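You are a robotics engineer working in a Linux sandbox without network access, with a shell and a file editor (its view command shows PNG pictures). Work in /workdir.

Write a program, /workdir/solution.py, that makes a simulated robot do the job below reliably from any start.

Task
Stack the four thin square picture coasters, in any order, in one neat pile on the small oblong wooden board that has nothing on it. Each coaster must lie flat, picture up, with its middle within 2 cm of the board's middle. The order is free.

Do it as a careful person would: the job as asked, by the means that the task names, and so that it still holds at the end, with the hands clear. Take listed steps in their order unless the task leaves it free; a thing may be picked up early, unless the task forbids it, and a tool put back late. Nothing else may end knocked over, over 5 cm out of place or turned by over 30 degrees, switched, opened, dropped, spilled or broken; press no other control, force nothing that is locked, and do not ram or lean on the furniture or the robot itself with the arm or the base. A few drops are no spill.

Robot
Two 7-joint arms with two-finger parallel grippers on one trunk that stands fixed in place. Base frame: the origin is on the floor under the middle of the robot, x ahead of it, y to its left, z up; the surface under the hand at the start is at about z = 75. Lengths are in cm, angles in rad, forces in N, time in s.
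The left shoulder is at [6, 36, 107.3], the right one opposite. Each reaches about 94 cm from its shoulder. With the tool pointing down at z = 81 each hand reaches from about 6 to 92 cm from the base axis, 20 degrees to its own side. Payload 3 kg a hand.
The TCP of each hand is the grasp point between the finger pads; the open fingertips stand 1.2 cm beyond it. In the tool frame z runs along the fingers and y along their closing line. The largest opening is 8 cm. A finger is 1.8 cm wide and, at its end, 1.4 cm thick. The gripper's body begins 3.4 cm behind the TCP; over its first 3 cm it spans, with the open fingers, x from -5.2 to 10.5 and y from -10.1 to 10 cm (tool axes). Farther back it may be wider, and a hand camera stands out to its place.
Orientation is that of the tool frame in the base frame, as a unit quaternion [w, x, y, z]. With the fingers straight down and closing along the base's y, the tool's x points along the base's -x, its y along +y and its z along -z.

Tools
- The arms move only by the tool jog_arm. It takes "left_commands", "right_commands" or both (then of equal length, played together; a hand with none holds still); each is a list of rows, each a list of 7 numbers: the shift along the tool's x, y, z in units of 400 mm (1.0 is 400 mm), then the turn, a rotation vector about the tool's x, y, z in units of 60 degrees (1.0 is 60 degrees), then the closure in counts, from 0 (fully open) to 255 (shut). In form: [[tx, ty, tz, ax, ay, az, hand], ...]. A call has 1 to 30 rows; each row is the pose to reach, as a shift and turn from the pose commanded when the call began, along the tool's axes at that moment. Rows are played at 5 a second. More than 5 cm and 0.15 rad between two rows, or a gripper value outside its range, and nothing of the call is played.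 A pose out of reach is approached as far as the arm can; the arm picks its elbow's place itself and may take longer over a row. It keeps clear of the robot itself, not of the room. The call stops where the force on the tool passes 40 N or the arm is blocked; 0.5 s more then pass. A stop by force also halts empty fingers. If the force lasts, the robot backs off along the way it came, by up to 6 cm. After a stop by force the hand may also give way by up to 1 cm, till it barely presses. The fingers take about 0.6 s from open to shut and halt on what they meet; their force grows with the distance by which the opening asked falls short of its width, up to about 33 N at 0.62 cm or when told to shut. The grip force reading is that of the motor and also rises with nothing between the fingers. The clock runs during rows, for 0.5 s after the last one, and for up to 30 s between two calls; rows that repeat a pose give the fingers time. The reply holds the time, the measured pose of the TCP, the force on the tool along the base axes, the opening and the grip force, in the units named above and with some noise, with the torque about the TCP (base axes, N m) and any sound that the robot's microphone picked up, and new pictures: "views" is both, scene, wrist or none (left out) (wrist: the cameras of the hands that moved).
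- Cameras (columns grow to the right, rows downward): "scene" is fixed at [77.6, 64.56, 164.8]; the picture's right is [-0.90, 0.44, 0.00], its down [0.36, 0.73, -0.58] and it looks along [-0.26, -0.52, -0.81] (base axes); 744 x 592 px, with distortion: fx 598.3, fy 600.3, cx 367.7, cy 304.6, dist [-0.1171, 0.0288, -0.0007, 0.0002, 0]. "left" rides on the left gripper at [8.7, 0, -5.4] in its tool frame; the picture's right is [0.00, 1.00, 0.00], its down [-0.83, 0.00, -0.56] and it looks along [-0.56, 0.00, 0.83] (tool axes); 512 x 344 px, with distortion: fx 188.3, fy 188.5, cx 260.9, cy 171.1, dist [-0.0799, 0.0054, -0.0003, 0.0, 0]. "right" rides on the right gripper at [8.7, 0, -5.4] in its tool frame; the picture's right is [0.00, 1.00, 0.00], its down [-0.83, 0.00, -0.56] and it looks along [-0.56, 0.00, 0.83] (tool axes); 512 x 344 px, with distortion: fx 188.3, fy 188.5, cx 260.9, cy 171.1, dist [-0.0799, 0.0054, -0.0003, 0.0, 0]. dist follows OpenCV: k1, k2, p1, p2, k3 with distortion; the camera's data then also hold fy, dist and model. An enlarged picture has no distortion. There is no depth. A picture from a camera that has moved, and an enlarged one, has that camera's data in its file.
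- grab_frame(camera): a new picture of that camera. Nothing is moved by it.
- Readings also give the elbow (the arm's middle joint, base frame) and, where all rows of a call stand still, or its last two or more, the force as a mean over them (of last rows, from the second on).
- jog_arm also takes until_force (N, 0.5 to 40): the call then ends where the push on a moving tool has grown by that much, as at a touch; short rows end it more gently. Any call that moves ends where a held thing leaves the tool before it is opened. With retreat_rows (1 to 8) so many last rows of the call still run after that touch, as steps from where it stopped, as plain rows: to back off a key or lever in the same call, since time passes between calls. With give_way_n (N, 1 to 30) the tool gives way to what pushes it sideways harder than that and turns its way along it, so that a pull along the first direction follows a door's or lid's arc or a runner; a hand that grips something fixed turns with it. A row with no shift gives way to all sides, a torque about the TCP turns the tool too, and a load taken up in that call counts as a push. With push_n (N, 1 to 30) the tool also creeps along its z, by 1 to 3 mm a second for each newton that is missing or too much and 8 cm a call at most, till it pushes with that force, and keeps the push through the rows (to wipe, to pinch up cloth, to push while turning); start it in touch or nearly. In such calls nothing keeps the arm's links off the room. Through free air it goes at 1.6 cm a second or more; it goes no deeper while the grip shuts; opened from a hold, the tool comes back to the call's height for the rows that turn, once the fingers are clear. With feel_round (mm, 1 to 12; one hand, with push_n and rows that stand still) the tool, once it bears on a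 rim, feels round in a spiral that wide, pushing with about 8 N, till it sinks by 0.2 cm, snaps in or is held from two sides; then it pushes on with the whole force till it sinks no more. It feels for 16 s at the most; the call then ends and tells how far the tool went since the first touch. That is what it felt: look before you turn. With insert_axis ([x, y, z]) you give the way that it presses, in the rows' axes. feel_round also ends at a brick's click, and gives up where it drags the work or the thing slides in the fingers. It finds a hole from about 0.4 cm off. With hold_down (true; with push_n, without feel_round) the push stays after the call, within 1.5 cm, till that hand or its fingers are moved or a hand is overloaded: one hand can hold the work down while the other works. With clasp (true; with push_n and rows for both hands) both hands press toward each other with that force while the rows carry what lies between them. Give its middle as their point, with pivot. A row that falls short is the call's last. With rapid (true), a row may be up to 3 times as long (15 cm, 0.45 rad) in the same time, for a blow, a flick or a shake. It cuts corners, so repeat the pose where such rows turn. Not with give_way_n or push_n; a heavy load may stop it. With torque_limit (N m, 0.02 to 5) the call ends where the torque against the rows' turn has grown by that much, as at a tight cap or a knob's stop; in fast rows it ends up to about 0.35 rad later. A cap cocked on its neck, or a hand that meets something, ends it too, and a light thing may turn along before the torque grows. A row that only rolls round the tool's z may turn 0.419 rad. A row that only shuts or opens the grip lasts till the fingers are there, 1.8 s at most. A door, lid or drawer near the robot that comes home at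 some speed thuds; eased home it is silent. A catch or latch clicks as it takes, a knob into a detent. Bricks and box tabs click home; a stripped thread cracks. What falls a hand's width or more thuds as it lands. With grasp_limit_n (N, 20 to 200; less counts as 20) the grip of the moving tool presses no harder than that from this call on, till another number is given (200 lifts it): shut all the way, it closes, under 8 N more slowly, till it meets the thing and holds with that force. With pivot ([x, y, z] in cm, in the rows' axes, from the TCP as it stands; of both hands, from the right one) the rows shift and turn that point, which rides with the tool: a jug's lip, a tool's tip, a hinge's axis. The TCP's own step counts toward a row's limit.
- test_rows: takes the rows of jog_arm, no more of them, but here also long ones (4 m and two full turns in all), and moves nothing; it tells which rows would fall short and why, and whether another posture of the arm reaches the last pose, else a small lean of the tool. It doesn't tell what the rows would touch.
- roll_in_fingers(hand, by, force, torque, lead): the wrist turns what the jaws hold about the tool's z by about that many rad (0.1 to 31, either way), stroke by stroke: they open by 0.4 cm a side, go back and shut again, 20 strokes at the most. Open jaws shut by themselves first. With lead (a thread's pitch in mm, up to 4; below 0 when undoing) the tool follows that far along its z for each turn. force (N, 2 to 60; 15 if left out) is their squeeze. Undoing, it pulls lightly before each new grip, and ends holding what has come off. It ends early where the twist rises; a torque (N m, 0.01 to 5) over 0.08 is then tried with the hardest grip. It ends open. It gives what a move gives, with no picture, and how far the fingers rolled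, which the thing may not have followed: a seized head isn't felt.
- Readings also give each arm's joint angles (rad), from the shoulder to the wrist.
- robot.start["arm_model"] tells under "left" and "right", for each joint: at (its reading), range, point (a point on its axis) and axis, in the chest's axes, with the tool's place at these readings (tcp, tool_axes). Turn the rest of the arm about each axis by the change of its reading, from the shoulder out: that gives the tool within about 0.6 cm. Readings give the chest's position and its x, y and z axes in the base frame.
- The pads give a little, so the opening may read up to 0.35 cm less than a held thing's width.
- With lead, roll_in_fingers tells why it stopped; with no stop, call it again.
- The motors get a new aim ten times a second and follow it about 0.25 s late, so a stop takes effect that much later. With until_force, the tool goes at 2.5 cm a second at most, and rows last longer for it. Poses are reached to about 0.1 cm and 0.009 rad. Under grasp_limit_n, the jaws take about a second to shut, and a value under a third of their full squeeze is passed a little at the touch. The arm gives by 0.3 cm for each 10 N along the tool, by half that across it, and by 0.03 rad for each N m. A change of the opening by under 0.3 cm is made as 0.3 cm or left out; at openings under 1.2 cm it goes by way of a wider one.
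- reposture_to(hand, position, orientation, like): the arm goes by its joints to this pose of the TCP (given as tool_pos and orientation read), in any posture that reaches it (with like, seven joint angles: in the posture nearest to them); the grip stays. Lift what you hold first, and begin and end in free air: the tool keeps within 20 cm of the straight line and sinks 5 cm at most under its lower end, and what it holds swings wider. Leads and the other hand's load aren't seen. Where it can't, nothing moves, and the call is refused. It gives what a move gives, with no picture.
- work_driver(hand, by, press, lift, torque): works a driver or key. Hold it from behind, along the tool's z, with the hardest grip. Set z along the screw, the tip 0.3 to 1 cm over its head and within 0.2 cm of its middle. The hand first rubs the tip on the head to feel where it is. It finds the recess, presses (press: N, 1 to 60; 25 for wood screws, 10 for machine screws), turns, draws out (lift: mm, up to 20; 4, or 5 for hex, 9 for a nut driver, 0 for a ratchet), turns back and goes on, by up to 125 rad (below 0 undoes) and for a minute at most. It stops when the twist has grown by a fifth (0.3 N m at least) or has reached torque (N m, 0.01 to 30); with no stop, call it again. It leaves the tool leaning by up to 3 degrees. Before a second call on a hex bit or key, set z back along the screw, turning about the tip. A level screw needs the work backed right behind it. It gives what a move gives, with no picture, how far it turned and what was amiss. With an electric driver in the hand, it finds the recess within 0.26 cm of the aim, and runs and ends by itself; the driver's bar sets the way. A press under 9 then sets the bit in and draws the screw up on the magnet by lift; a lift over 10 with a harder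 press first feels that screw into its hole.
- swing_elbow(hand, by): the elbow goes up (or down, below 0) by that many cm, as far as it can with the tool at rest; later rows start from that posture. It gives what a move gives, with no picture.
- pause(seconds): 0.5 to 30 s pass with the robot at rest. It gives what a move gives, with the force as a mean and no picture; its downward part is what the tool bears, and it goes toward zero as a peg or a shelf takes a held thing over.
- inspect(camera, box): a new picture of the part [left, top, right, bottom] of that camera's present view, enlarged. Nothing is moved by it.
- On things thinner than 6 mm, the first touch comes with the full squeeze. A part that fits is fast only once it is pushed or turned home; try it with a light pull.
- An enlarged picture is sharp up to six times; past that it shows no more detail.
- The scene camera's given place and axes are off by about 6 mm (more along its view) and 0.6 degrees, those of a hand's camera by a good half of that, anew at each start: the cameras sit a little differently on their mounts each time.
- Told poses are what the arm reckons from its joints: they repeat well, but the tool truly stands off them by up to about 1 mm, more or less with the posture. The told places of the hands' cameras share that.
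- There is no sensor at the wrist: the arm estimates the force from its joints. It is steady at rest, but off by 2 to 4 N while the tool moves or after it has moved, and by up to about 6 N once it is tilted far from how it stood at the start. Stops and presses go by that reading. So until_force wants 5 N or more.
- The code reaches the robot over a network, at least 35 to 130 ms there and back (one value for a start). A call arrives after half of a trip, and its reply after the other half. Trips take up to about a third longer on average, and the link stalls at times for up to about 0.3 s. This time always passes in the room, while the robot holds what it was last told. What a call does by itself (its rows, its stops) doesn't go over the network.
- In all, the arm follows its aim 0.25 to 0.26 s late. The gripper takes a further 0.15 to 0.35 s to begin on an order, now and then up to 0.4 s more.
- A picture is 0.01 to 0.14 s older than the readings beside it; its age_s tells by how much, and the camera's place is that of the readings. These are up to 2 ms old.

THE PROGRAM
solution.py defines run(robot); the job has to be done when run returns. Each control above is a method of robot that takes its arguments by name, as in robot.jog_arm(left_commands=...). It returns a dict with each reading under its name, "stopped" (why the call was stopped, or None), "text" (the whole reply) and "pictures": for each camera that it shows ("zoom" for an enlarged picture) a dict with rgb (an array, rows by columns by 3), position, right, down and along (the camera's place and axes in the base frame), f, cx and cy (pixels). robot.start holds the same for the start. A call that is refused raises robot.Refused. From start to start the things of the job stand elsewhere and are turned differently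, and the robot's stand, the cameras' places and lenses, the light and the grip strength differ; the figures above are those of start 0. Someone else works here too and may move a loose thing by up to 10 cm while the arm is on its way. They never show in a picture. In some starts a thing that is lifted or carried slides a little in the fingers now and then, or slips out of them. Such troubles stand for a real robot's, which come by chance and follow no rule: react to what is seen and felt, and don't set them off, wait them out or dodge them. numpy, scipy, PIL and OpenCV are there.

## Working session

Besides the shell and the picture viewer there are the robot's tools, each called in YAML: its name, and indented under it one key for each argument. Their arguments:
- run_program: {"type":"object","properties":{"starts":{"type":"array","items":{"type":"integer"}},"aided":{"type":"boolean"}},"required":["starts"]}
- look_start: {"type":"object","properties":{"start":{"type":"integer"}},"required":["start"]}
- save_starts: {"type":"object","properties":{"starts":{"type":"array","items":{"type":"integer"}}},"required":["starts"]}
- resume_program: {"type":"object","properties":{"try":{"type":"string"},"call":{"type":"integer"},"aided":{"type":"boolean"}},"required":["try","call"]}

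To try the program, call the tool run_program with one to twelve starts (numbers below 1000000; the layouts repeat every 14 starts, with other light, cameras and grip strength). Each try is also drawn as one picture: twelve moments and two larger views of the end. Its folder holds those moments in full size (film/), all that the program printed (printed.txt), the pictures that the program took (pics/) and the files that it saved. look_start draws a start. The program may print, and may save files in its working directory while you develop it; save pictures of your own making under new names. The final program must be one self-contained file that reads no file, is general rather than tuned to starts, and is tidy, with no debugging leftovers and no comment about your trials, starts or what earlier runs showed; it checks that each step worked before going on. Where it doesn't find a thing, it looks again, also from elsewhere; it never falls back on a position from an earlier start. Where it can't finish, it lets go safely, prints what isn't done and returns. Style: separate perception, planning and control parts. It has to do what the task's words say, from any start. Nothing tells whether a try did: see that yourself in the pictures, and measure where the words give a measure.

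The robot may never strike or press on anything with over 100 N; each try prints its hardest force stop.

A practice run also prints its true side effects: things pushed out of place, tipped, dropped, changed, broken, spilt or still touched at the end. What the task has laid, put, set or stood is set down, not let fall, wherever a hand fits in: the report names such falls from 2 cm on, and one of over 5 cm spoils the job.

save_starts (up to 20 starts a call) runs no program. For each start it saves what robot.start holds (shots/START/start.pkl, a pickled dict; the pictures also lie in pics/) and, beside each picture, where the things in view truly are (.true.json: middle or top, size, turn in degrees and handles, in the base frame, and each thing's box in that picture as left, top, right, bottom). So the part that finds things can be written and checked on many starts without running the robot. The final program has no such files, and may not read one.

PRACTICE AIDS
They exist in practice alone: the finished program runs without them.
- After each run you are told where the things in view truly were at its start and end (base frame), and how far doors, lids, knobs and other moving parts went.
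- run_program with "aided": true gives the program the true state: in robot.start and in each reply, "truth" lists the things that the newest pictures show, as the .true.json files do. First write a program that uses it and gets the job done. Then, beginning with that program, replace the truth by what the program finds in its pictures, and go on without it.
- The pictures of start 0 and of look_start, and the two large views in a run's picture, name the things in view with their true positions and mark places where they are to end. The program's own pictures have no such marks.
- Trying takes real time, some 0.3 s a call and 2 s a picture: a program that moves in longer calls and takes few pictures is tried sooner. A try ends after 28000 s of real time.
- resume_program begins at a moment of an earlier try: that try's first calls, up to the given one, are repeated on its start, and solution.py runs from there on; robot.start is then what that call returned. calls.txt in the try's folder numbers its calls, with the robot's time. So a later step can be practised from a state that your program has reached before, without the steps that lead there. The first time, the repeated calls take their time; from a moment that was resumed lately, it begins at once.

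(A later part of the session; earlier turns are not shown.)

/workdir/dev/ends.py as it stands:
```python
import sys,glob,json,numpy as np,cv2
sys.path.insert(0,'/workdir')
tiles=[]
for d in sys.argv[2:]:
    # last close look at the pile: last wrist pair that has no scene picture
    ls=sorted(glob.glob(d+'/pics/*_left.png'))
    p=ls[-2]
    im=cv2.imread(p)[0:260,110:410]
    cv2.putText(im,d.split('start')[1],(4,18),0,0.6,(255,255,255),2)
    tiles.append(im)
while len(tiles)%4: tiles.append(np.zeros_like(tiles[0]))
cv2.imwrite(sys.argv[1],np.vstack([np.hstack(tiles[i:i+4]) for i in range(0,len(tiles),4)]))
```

run_program:
  starts: [70000,70001,70002,70003,70004,70005,70006,70008,70009,70010,70011,70013]

```text
start 70000: the program ran to its end; ended at 234 s after 77 calls; force stops 0; side effects: none; picture: runs/026_start70000/film.png
truly, at the start (base frame, cm): coaster middle [56.4, -13.5, 75.2], turned -118.0 degrees; fruit board middle [59.2, 4.7, 75.6], turned -77.0 degrees; coaster middle [54.8, 44.6, 75.2], turned 81.0 degrees; coaster middle [79.6, -17.5, 75.2], turned -94.0 degrees; coaster middle [71.5, 29.9, 75.2], turned -109.0 degrees; apple middle [82.2, 54.5, 78.9], turned 132.0 degrees; orange middle [88.3, 47.1, 79.2], turned 134.0 degrees; table sponge middle [78.5, -37.0, 76.7]; speckled bowl middle [88.2, 52.5, 79.1], turned 90.0 degrees; lid middle [92.0, -34.0, 84.9], turned -100.0 degrees; clementine middle [92.9, 52.0, 78.2], turned 129.0 degrees; damson jam jar middle [92.0, -34.0, 80.1], turned -100.0 degrees
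truly, at the end (base frame, cm): coaster middle [59.4, 4.7, 76.4], turned -78.0 degrees; fruit board middle [59.2, 4.7, 75.6], turned -77.0 degrees; coaster middle [59.3, 4.6, 77.9], turned 103.0 degrees; coaster middle [59.3, 4.6, 76.9], turned -78.0 degrees; coaster middle [59.3, 4.6, 77.4], turned -77.0 degrees; table sponge middle [78.5, -37.0, 76.7]; lid middle [92.0, -34.0, 84.9], turned -100.0 degrees; apple middle [82.2, 54.5, 78.9], turned 132.0 degrees; orange middle [88.3, 47.1, 79.2], turned 134.0 degrees; cream jug middle [82.6, -57.2, 81.0], turned 150.0 degrees; damson jam jar middle [92.0, -34.0, 80.1], turned -100.0 degrees; speckled bowl middle [88.2, 52.5, 79.1], turned 90.0 degrees; clementine middle [92.9, 52.0, 78.2], turned 129.0 degrees; shell dish middle [94.0, -46.0, 76.5], turned 90.0 degrees
4 of 4 coasters are stacked on the board.

start 70001: the program ran to its end; ended at 254 s after 86 calls; force stops 0; side effects: none; picture: runs/026_start70001/film.png
truly, at the start (base frame, cm): coaster middle [48.0, -16.4, 75.2], turned 69.0 degrees; fruit board middle [82.4, -5.8, 75.6], turned -11.0 degrees; coaster middle [56.1, 20.5, 75.2], turned 168.0 degrees; coaster middle [80.2, -24.7, 75.2], turned -20.0 degrees; coaster middle [53.9, -1.4, 75.2], turned 86.0 degrees; lid middle [82.0, -44.0, 84.9], turned -100.0 degrees; table sponge middle [68.5, -47.0, 76.7]; damson jam jar middle [82.0, -44.0, 80.1], turned -100.0 degrees; orange middle [78.3, 37.1, 79.2], turned 134.0 degrees; apple middle [72.2, 44.5, 78.9], turned 132.0 degrees; speckled bowl middle [78.2, 42.5, 79.1], turned 90.0 degrees; clementine middle [82.9, 42.0, 78.2], turned 129.0 degrees; shell dish middle [84.0, -56.0, 76.5], turned 90.0 degrees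; lemon middle [82.8, 48.6, 78.5], turned 124.0 degrees
truly, at the end (base frame, cm): coaster middle [82.5, -5.8, 77.4], turned 79.0 degrees; fruit board middle [82.4, -5.8, 75.6], turned -11.0 degrees; coaster middle [82.5, -5.8, 76.9], turned 169.0 degrees; coaster middle [82.5, -5.9, 77.9], turned -12.0 degrees; coaster middle [82.7, -5.8, 76.4], turned 80.0 degrees; apple middle [72.2, 44.5, 78.9], turned 132.0 degrees; lid middle [82.0, -44.0, 84.9], turned -100.0 degrees; table sponge middle [68.5, -47.0, 76.7]; orange middle [78.3, 37.1, 79.2], turned 134.0 degrees; speckled bowl middle [78.2, 42.5, 79.1], turned 90.0 degrees; damson jam jar middle [82.0, -44.0, 80.1], turned -100.0 degrees; clementine middle [82.9, 42.0, 78.2], turned 129.0 degrees; lemon middle [82.8, 48.6, 78.5], turned 124.0 degrees; cream jug middle [72.6, -67.2, 81.0], turned 150.0 degrees; shell dish middle [84.0, -56.0, 76.5], turned 90.0 degrees
4 of 4 coasters are stacked on the board.

start 70002: the program ran to its end; ended at 197 s after 67 calls; force stops 0; side effects: none; picture: runs/026_start70002/film.png
truly, at the start (base frame, cm): coaster middle [58.7, -42.4, 75.2], turned 48.0 degrees; fruit board middle [70.8, 0.2, 75.6], turned 151.0 degrees; coaster middle [52.2, 36.6, 75.2], turned -114.0 degrees; coaster middle [52.4, -23.4, 75.2], turned -71.0 degrees; coaster middle [68.6, 17.5, 75.2], turned 7.0 degrees; table sponge middle [78.5, -42.0, 76.7]; apple middle [82.2, 49.5, 78.9], turned 132.0 degrees; orange middle [88.3, 42.1, 79.2], turned 134.0 degrees; lid middle [92.0, -39.0, 84.9], turned -100.0 degrees; speckled bowl middle [88.2, 47.5, 79.1], turned 90.0 degrees; damson jam jar middle [92.0, -39.0, 80.1], turned -100.0 degrees; clementine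 middle [92.9, 47.0, 78.2], turned 129.0 degrees; cream jug middle [82.6, -62.2, 81.0], turned 150.0 degrees
truly, at the end (base frame, cm): coaster middle [70.9, 0.1, 77.9], turned -30.0 degrees; fruit board middle [70.8, 0.2, 75.6], turned 151.0 degrees; coaster middle [70.7, 0.2, 77.4], turned -120.0 degrees; coaster middle [70.8, 0.2, 76.9], turned -120.0 degrees; coaster middle [70.9, 0.1, 76.4], turned -30.0 degrees; table sponge middle [78.5, -42.0, 76.7]; apple middle [82.2, 49.5, 78.9], turned 132.0 degrees; lid middle [92.0, -39.0, 84.9], turned -100.0 degrees; orange middle [88.3, 42.1, 79.2], turned 134.0 degrees; speckled bowl middle [88.2, 47.5, 79.1], turned 90.0 degrees; damson jam jar middle [92.0, -39.0, 80.1], turned -100.0 degrees; cream jug middle [82.6, -62.2, 81.0], turned 150.0 degrees; clementine middle [92.9, 47.0, 78.2], turned 129.0 degrees; lemon middle [92.8, 53.6, 78.5], turned 124.0 degrees
4 of 4 coasters are stacked on the board.

start 70003: the program ran to its end; ended at 213 s after 71 calls; force stops 0; side effects: none; picture: runs/026_start70003/film.png
truly, at the start (base frame, cm): coaster middle [61.0, -36.3, 75.2], turned -68.0 degrees; fruit board middle [57.9, 7.4, 75.6], turned 20.0 degrees; coaster middle [61.6, 45.1, 75.2], turned -71.0 degrees; coaster middle [62.4, -9.4, 75.2], turned 21.0 degrees; coaster middle [78.5, 6.1, 75.2], turned -4.0 degrees; table sponge middle [78.5, -37.0, 76.7]; lid middle [92.0, -34.0, 84.9], turned -100.0 degrees; damson jam jar middle [92.0, -34.0, 80.1], turned -100.0 degrees; apple middle [82.2, 54.5, 78.9], turned 132.0 degrees; orange middle [88.3, 47.1, 79.2], turned 134.0 degrees; speckled bowl middle [88.2, 52.5, 79.1], turned 90.0 degrees
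truly, at the end (base frame, cm): coaster middle [57.9, 7.3, 77.4], turned -71.0 degrees; fruit board middle [57.9, 7.4, 75.6], turned 20.0 degrees; coaster middle [57.8, 7.2, 77.9], turned -71.0 degrees; coaster middle [57.8, 7.2, 76.4], turned 20.0 degrees; coaster middle [57.8, 7.3, 76.9], turned 20.0 degrees; table sponge middle [78.5, -37.0, 76.7]; lid middle [92.0, -34.0, 84.9], turned -100.0 degrees; apple middle [82.2, 54.5, 78.9], turned 132.0 degrees; orange middle [88.3, 47.1, 79.2], turned 134.0 degrees; cream jug middle [82.6, -57.2, 81.0], turned 150.0 degrees; damson jam jar middle [92.0, -34.0, 80.1], turned -100.0 degrees; speckled bowl middle [88.2, 52.5, 79.1], turned 90.0 degrees; clementine middle [92.9, 52.0, 78.2], turned 129.0 degrees; shell dish middle [94.0, -46.0, 76.5], turned 90.0 degrees
4 of 4 coasters are stacked on the board.

start 70004: the program ran to its end; ended at 267 s after 88 calls; force stops 0; side effects: none; picture: runs/026_start70004/film.png
truly, at the start (base frame, cm): coaster middle [45.4, -10.9, 75.2], turned -1.0 degrees; fruit board middle [79.6, -6.6, 75.6], turned -170.0 degrees; coaster middle [40.8, 27.0, 75.2], turned -98.0 degrees; coaster middle [60.9, -26.0, 75.2], turned -177.0 degrees; coaster middle [46.4, 1.6, 75.2], turned -100.0 degrees; table sponge middle [63.5, -42.0, 76.7]; lid middle [77.0, -39.0, 84.9], turned -100.0 degrees; damson jam jar middle [77.0, -39.0, 80.1], turned -100.0 degrees; orange middle [73.4, 42.1, 79.2], turned 134.0 degrees; cream jug middle [67.6, -62.2, 81.0], turned 150.0 degrees; shell dish middle [79.0, -51.0, 76.5], turned 90.0 degrees; apple middle [67.2, 49.4, 78.9], turned 132.0 degrees; speckled bowl middle [73.2, 47.5, 79.1], turned 90.0 degrees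; clementine middle [77.9, 46.9, 78.2], turned 129.0 degrees; walnut middle [91.2, -37.7, 76.3], turned -17.0 degrees; walnut middle [90.3, -48.0, 76.3], turned -117.0 degrees
truly, at the end (base frame, cm): coaster middle [79.7, -6.6, 76.9], turned 11.0 degrees; fruit board middle [79.6, -6.6, 75.6], turned -169.0 degrees; coaster middle [79.7, -6.6, 77.9], turned -79.0 degrees; coaster middle [79.7, -6.5, 77.4], turned -168.0 degrees; coaster middle [79.7, -6.6, 76.4], turned -78.0 degrees; lid middle [77.0, -39.0, 84.9], turned -100.0 degrees; table sponge middle [63.5, -42.0, 76.7]; orange middle [73.4, 42.1, 79.2], turned 134.0 degrees; apple middle [67.2, 49.4, 78.9], turned 132.0 degrees; damson jam jar middle [77.0, -39.0, 80.1], turned -100.0 degrees; speckled bowl middle [73.2, 47.5, 79.1], turned 90.0 degrees; clementine middle [77.9, 46.9, 78.2], turned 129.0 degrees; lemon middle [77.8, 53.6, 78.5], turned 124.0 degrees; cream jug middle [67.6, -62.2, 81.0], turned 150.0 degrees; shell dish middle [79.0, -51.0, 76.5], turned 90.0 degrees; walnut middle [91.2, -37.7, 76.3], turned -17.0 degrees
4 of 4 coasters are stacked on the board.

start 70005: the program ran to its end; ended at 224 s after 68 calls; force stops 0; side effects: none; picture: runs/026_start70005/film.png
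truly, at the start (base frame, cm): coaster middle [63.4, -27.3, 75.2], turned 159.0 degrees; fruit board middle [59.4, -1.4, 75.6], turned 16.0 degrees; coaster middle [52.3, 18.4, 75.2], turned -8.0 degrees; coaster middle [86.8, -17.6, 75.2], turned 77.0 degrees; coaster middle [87.4, 6.3, 75.2], turned 118.0 degrees; table sponge middle [78.5, -32.0, 76.7]; lid middle [92.0, -29.0, 84.9], turned -100.0 degrees; damson jam jar middle [92.0, -29.0, 80.1], turned -100.0 degrees; cream jug middle [82.6, -52.2, 81.0], turned 150.0 degrees
truly, at the end (base frame, cm): coaster middle [59.4, -1.4, 76.9], turned -164.0 degrees; fruit board middle [59.4, -1.4, 75.6], turned 16.0 degrees; coaster middle [59.2, -1.5, 76.4], turned 17.0 degrees; coaster middle [59.3, -1.4, 77.9], turned 108.0 degrees; coaster middle [59.4, -1.4, 77.4], turned 108.0 degrees; table sponge middle [78.5, -32.0, 76.7]; cream jug middle [82.6, -52.2, 81.0], turned 150.0 degrees; lid middle [92.0, -29.0, 84.9], turned -100.0 degrees; apple middle [82.2, 59.5, 78.9], turned 132.0 degrees; orange middle [88.3, 52.1, 79.2], turned 134.0 degrees; damson jam jar middle [92.0, -29.0, 80.1], turned -100.0 degrees; speckled bowl middle [88.2, 57.5, 79.1], turned 90.0 degrees; shell dish middle [94.0, -41.0, 76.5], turned 90.0 degrees
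4 of 4 coasters are stacked on the board.

start 70006: the program ran to its end; ended at 307 s after 100 calls; force stops 0; side effects: none; picture: runs/026_start70006/film.png
truly, at the start (base frame, cm): coaster middle [46.8, -29.7, 75.2], turned -28.0 degrees; fruit board middle [51.9, 1.9, 75.6], turned 178.0 degrees; coaster middle [51.8, 40.8, 75.2], turned 166.0 degrees; coaster middle [63.4, -41.2, 75.2], turned -100.0 degrees; coaster middle [88.0, 20.3, 75.2], turned 135.0 degrees; table sponge middle [73.5, -42.0, 76.7]; lid middle [87.0, -39.0, 84.9], turned -100.0 degrees; damson jam jar middle [87.0, -39.0, 80.1], turned -100.0 degrees; orange middle [83.4, 42.1, 79.2], turned 134.0 degrees; apple middle [77.2, 49.4, 78.9], turned 132.0 degrees; speckled bowl middle [83.2, 47.5, 79.1], turned 90.0 degrees; cream jug middle [77.6, -62.2, 81.0], turned 150.0 degrees; shell dish middle [89.0, -51.0, 76.5], turned 90.0 degrees; clementine middle [87.9, 46.9, 78.2], turned 129.0 degrees; lemon middle [87.8, 53.6, 78.5], turned 124.0 degrees
truly, at the end (base frame, cm): coaster middle [60.4, 2.3, 76.4], turned -3.0 degrees; fruit board middle [60.6, 2.5, 75.6], turned 178.0 degrees; coaster middle [60.2, 2.3, 76.9], turned 178.0 degrees; coaster middle [60.2, 2.3, 77.4], turned -93.0 degrees; coaster middle [60.3, 2.3, 77.9], turned 177.0 degrees; table sponge middle [73.5, -42.0, 76.7]; apple middle [77.2, 49.4, 78.9], turned 132.0 degrees; lid middle [87.0, -39.0, 84.9], turned -100.0 degrees; orange middle [83.4, 42.1, 79.2], turned 134.0 degrees; speckled bowl middle [83.2, 47.5, 79.1], turned 90.0 degrees; damson jam jar middle [87.0, -39.0, 80.1], turned -100.0 degrees; clementine middle [87.9, 46.9, 78.2], turned 129.0 degrees;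 cream jug middle [77.6, -62.2, 81.0], turned 150.0 degrees; lemon middle [87.8, 53.6, 78.5], turned 124.0 degrees; shell dish middle [89.0, -51.0, 76.5], turned 90.0 degrees
4 of 4 coasters are stacked on the board.

start 70008: the program ran to its end; ended at 230 s after 74 calls; force stops 0; side effects: none; picture: runs/026_start70008/film.png
truly, at the start (base frame, cm): coaster middle [41.8, -41.6, 75.2], turned -70.0 degrees; fruit board middle [83.8, 3.8, 75.6], turned 143.0 degrees; coaster middle [45.4, 38.4, 75.2], turned -139.0 degrees; coaster middle [66.7, -14.7, 75.2], turned -22.0 degrees; coaster middle [47.9, 22.6, 75.2], turned 142.0 degrees; table sponge middle [68.5, -37.0, 76.7]; lid middle [82.0, -34.0, 84.9], turned -100.0 degrees; damson jam jar middle [82.0, -34.0, 80.1], turned -100.0 degrees; cream jug middle [72.6, -57.2, 81.0], turned 150.0 degrees; shell dish middle [84.0, -46.0, 76.5], turned 90.0 degrees; orange middle [78.3, 47.1, 79.2], turned 134.0 degrees; walnut middle [96.2, -32.6, 76.3], turned -17.0 degrees; apple middle [72.2, 54.5, 78.9], turned 132.0 degrees; walnut middle [95.3, -43.0, 76.3], turned -117.0 degrees; walnut middle [97.6, -38.0, 76.3], turned -67.0 degrees
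truly, at the end (base frame, cm): coaster middle [83.8, 3.7, 77.9], turned -126.0 degrees; fruit board middle [83.8, 3.8, 75.6], turned 143.0 degrees; coaster middle [83.9, 3.6, 77.4], turned 142.0 degrees; coaster middle [83.7, 3.7, 76.4], turned -38.0 degrees; coaster middle [83.8, 3.8, 76.9], turned 144.0 degrees; table sponge middle [68.5, -37.0, 76.7]; lid middle [82.0, -34.0, 84.9], turned -100.0 degrees; orange middle [78.3, 47.1, 79.2], turned 134.0 degrees; apple middle [72.2, 54.5, 78.9], turned 132.0 degrees; damson jam jar middle [82.0, -34.0, 80.1], turned -100.0 degrees; cream jug middle [72.6, -57.2, 81.0], turned 150.0 degrees; speckled bowl middle [78.2, 52.5, 79.1], turned 90.0 degrees; clementine middle [82.9, 52.0, 78.2], turned 129.0 degrees; shell dish middle [84.0, -46.0, 76.5], turned 90.0 degrees; lemon middle [82.8, 58.6, 78.5], turned 124.0 degrees; walnut middle [95.3, -43.0, 76.3], turned -117.0 degrees
Setback: a coaster lies 3.9 cm from where it is expected
4 of 4 coasters are stacked on the board.

start 70009: the program ran to its end; ended at 245 s after 75 calls; force stops 0; side effects: none; picture: runs/026_start70009/film.png
truly, at the start (base frame, cm): coaster middle [83.6, -28.1, 75.2], turned -79.0 degrees; fruit board middle [84.9, 0.3, 75.6], turned 15.0 degrees; coaster middle [48.2, 22.3, 75.2], turned -31.0 degrees; coaster middle [60.7, -43.5, 75.2], turned 29.0 degrees; coaster middle [64.1, -1.7, 75.2], turned 6.0 degrees; table sponge middle [73.5, -42.0, 76.7]; lid middle [87.0, -39.0, 84.9], turned -100.0 degrees; damson jam jar middle [87.0, -39.0, 80.1], turned -100.0 degrees; cream jug middle [77.6, -62.2, 81.0], turned 150.0 degrees; orange middle [83.3, 42.1, 79.2], turned 134.0 degrees
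truly, at the end (base frame, cm): coaster middle [84.9, 0.3, 77.4], turned -73.0 degrees; fruit board middle [84.9, 0.3, 75.6], turned 15.0 degrees; coaster middle [84.9, 0.3, 76.9], turned 17.0 degrees; coaster middle [84.9, 0.2, 77.9], turned 16.0 degrees; coaster middle [84.9, 0.2, 76.4], turned 16.0 degrees; table sponge middle [73.5, -42.0, 76.7]; apple middle [77.2, 49.5, 78.9], turned 132.0 degrees; lid middle [87.0, -39.0, 84.9], turned -100.0 degrees; orange middle [83.3, 42.1, 79.2], turned 134.0 degrees; speckled bowl middle [83.2, 47.5, 79.1], turned 90.0 degrees; damson jam jar middle [87.0, -39.0, 80.1], turned -100.0 degrees; clementine middle [87.9, 47.0, 78.2], turned 129.0 degrees; cream jug middle [77.6, -62.2, 81.0], turned 150.0 degrees; lemon middle [87.8, 53.6, 78.5], turned 124.0 degrees; shell dish middle [89.0, -51.0, 76.5], turned 90.0 degrees
4 of 4 coasters are stacked on the board.

start 70010: the program ran to its end; ended at 232 s after 74 calls; force stops 0; side effects: none; picture: runs/026_start70010/film.png
truly, at the start (base frame, cm): coaster middle [64.7, -12.1, 75.2], turned 79.0 degrees; fruit board middle [52.7, 12.9, 75.6], turned 132.0 degrees; coaster middle [51.1, 36.2, 75.2], turned -65.0 degrees; coaster middle [80.2, -14.7, 75.2], turned 176.0 degrees; coaster middle [79.7, 12.8, 75.2], turned -48.0 degrees; table sponge middle [73.5, -32.0, 76.7]; lid middle [87.0, -29.0, 84.9], turned -100.0 degrees; damson jam jar middle [87.0, -29.0, 80.1], turned -100.0 degrees; orange middle [83.3, 52.1, 79.2], turned 134.0 degrees; apple middle [77.2, 59.5, 78.9], turned 132.0 degrees; cream jug middle [77.6, -52.2, 81.0], turned 150.0 degrees
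truly, at the end (base frame, cm): coaster middle [52.8, 13.0, 76.4], turned 133.0 degrees; fruit board middle [52.7, 12.9, 75.6], turned 132.0 degrees; coaster middle [52.8, 13.1, 77.9], turned -47.0 degrees; coaster middle [52.8, 13.1, 77.4], turned -137.0 degrees; coaster middle [52.8, 13.1, 76.9], turned -48.0 degrees; table sponge middle [73.5, -32.0, 76.7]; lid middle [87.0, -29.0, 84.9], turned -100.0 degrees; cream jug middle [77.6, -52.2, 81.0], turned 150.0 degrees; orange middle [83.3, 52.1, 79.2], turned 134.0 degrees; damson jam jar middle [87.0, -29.0, 80.1], turned -100.0 degrees; apple middle [77.2, 59.5, 78.9], turned 132.0 degrees; speckled bowl middle [83.2, 57.5, 79.1], turned 90.0 degrees; shell dish middle [89.0, -41.0, 76.5], turned 90.0 degrees; clementine middle [87.9, 57.0, 78.2], turned 129.0 degrees
4 of 4 coasters are stacked on the board.

start 70011: the program ran to its end; ended at 301 s after 93 calls; force stops 0; side effects: none; picture: runs/026_start70011/film.png
truly, at the start (base frame, cm): coaster middle [53.9, -9.7, 75.2], turned -170.0 degrees; fruit board middle [59.1, 11.3, 75.6], turned -56.0 degrees; coaster middle [46.0, 43.4, 75.2], turned -13.0 degrees; coaster middle [68.7, -9.0, 75.2], turned -85.0 degrees; coaster middle [91.3, 29.1, 75.2], turned 29.0 degrees; apple middle [77.2, 59.5, 78.9], turned 132.0 degrees; orange middle [83.3, 52.1, 79.2], turned 134.0 degrees; table sponge middle [73.5, -32.0, 76.7]; speckled bowl middle [83.2, 57.5, 79.1], turned 90.0 degrees; lid middle [87.0, -29.0, 84.9], turned -100.0 degrees; clementine middle [87.9, 57.0, 78.2], turned 129.0 degrees
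truly, at the end (base frame, cm): coaster middle [59.1, 11.2, 76.4], turned -146.0 degrees; fruit board middle [59.1, 11.3, 75.6], turned -56.0 degrees; coaster middle [59.1, 11.3, 77.9], turned 34.0 degrees; coaster middle [59.0, 11.1, 76.9], turned -56.0 degrees; coaster middle [59.1, 11.3, 77.4], turned 34.0 degrees; table sponge middle [73.5, -32.0, 76.7]; lid middle [87.0, -29.0, 84.9], turned -100.0 degrees; cream jug middle [77.6, -52.2, 81.0], turned 150.0 degrees; orange middle [83.3, 52.1, 79.2], turned 134.0 degrees; damson jam jar middle [87.0, -29.0, 80.1], turned -100.0 degrees; apple middle [77.2, 59.5, 78.9], turned 132.0 degrees; speckled bowl middle [83.2, 57.5, 79.1], turned 90.0 degrees; shell dish middle [89.0, -41.0, 76.5], turned 90.0 degrees; clementine middle [87.9, 57.0, 78.2], turned 129.0 degrees
4 of 4 coasters are stacked on the board.

start 70013: the program ran to its end; ended at 383 s after 111 calls; force stops 0; side effects: none; picture: runs/026_start70013/film.png
truly, at the start (base frame, cm): coaster middle [65.5, -42.0, 75.2], turned 69.0 degrees; fruit board middle [71.2, 12.0, 75.6], turned 180.0 degrees; coaster middle [52.2, 48.0, 75.2], turned -120.0 degrees; coaster middle [63.2, -28.6, 75.2], turned 99.0 degrees; coaster middle [89.3, 33.0, 75.2], turned -96.0 degrees; table sponge middle [78.5, -32.0, 76.7]; lid middle [92.0, -29.0, 84.9], turned -100.0 degrees; damson jam jar middle [92.0, -29.0, 80.1], turned -100.0 degrees; cream jug middle [82.6, -52.2, 81.0], turned 150.0 degrees
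truly, at the end (base frame, cm): coaster middle [62.8, 14.2, 76.9], turned 87.0 degrees; fruit board middle [62.7, 14.6, 75.6], turned 179.0 degrees; coaster middle [62.8, 14.2, 77.9], turned -93.0 degrees; coaster middle [63.0, 14.2, 76.4], turned 87.0 degrees; coaster middle [62.8, 14.2, 77.4], turned -93.0 degrees; table sponge middle [78.5, -32.0, 76.7]; cream jug middle [82.6, -52.2, 81.0], turned 150.0 degrees; lid middle [92.0, -29.0, 84.9], turned -100.0 degrees; apple middle [82.2, 59.5, 78.9], turned 132.0 degrees; orange middle [88.3, 52.1, 79.2], turned 134.0 degrees; damson jam jar middle [92.0, -29.0, 80.1], turned -100.0 degrees; speckled bowl middle [88.2, 57.5, 79.1], turned 90.0 degrees; shell dish middle [94.0, -41.0, 76.5], turned 90.0 degrees
4 of 4 coasters are stacked on the board.
```

```bash
cd /workdir && python3 dev/ends.py /tmp/e.png runs/024_start* runs/026_start* && python3 -c "
import cv2,numpy as np; a=cv2.imread('/tmp/e.png'); h=len(a)//2; cv2.imwrite('/tmp/ends.png',cv2.resize(np.hstack([a[:h],a[h:]]),None,fx=.62,fy=.62,interpolation=cv2.INTER_AREA))"; cmp solution.py runs/026_start70013/solution.py && echo "solution.py is the tried file"; grep -c Setback runs/02[346]_start*/printed.txt | grep -v ':0'
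```

```text
solution.py is the tried file
runs/023_start200/printed.txt:1
runs/023_start201/printed.txt:1
runs/023_start205/printed.txt:1
runs/023_start210/printed.txt:1
runs/024_start3016/printed.txt:2
runs/024_start3017/printed.txt:2
runs/024_start3019/printed.txt:1
runs/024_start3020/printed.txt:1
runs/024_start3021/printed.txt:2
runs/024_start3022/printed.txt:2
runs/026_start70008/printed.txt:1
```

View /tmp/ends.png

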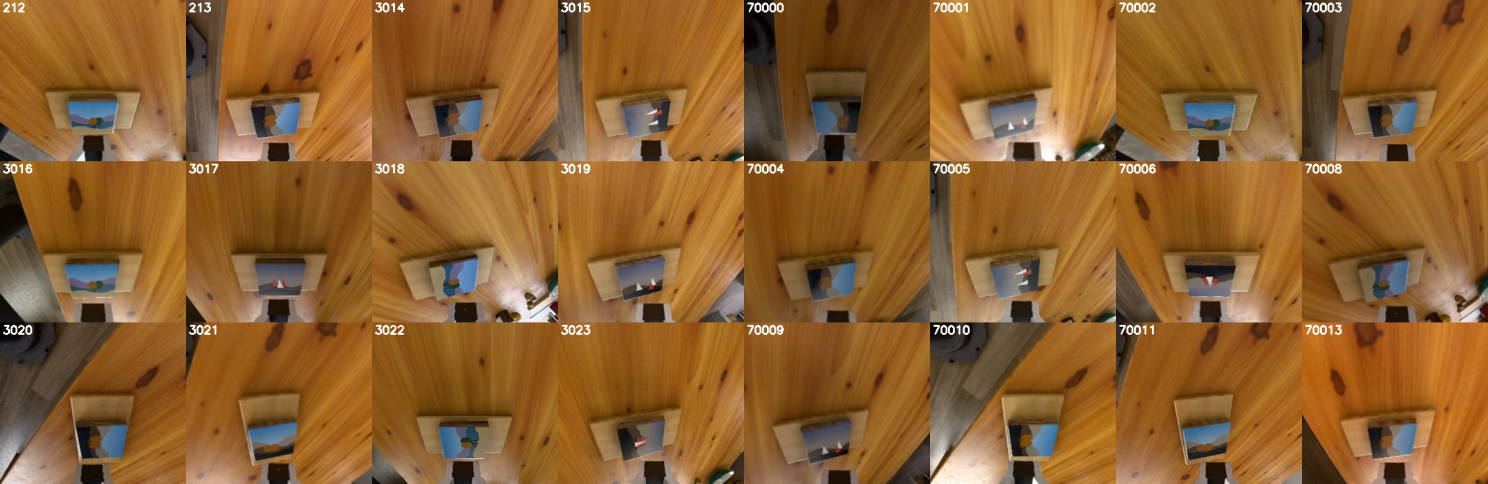

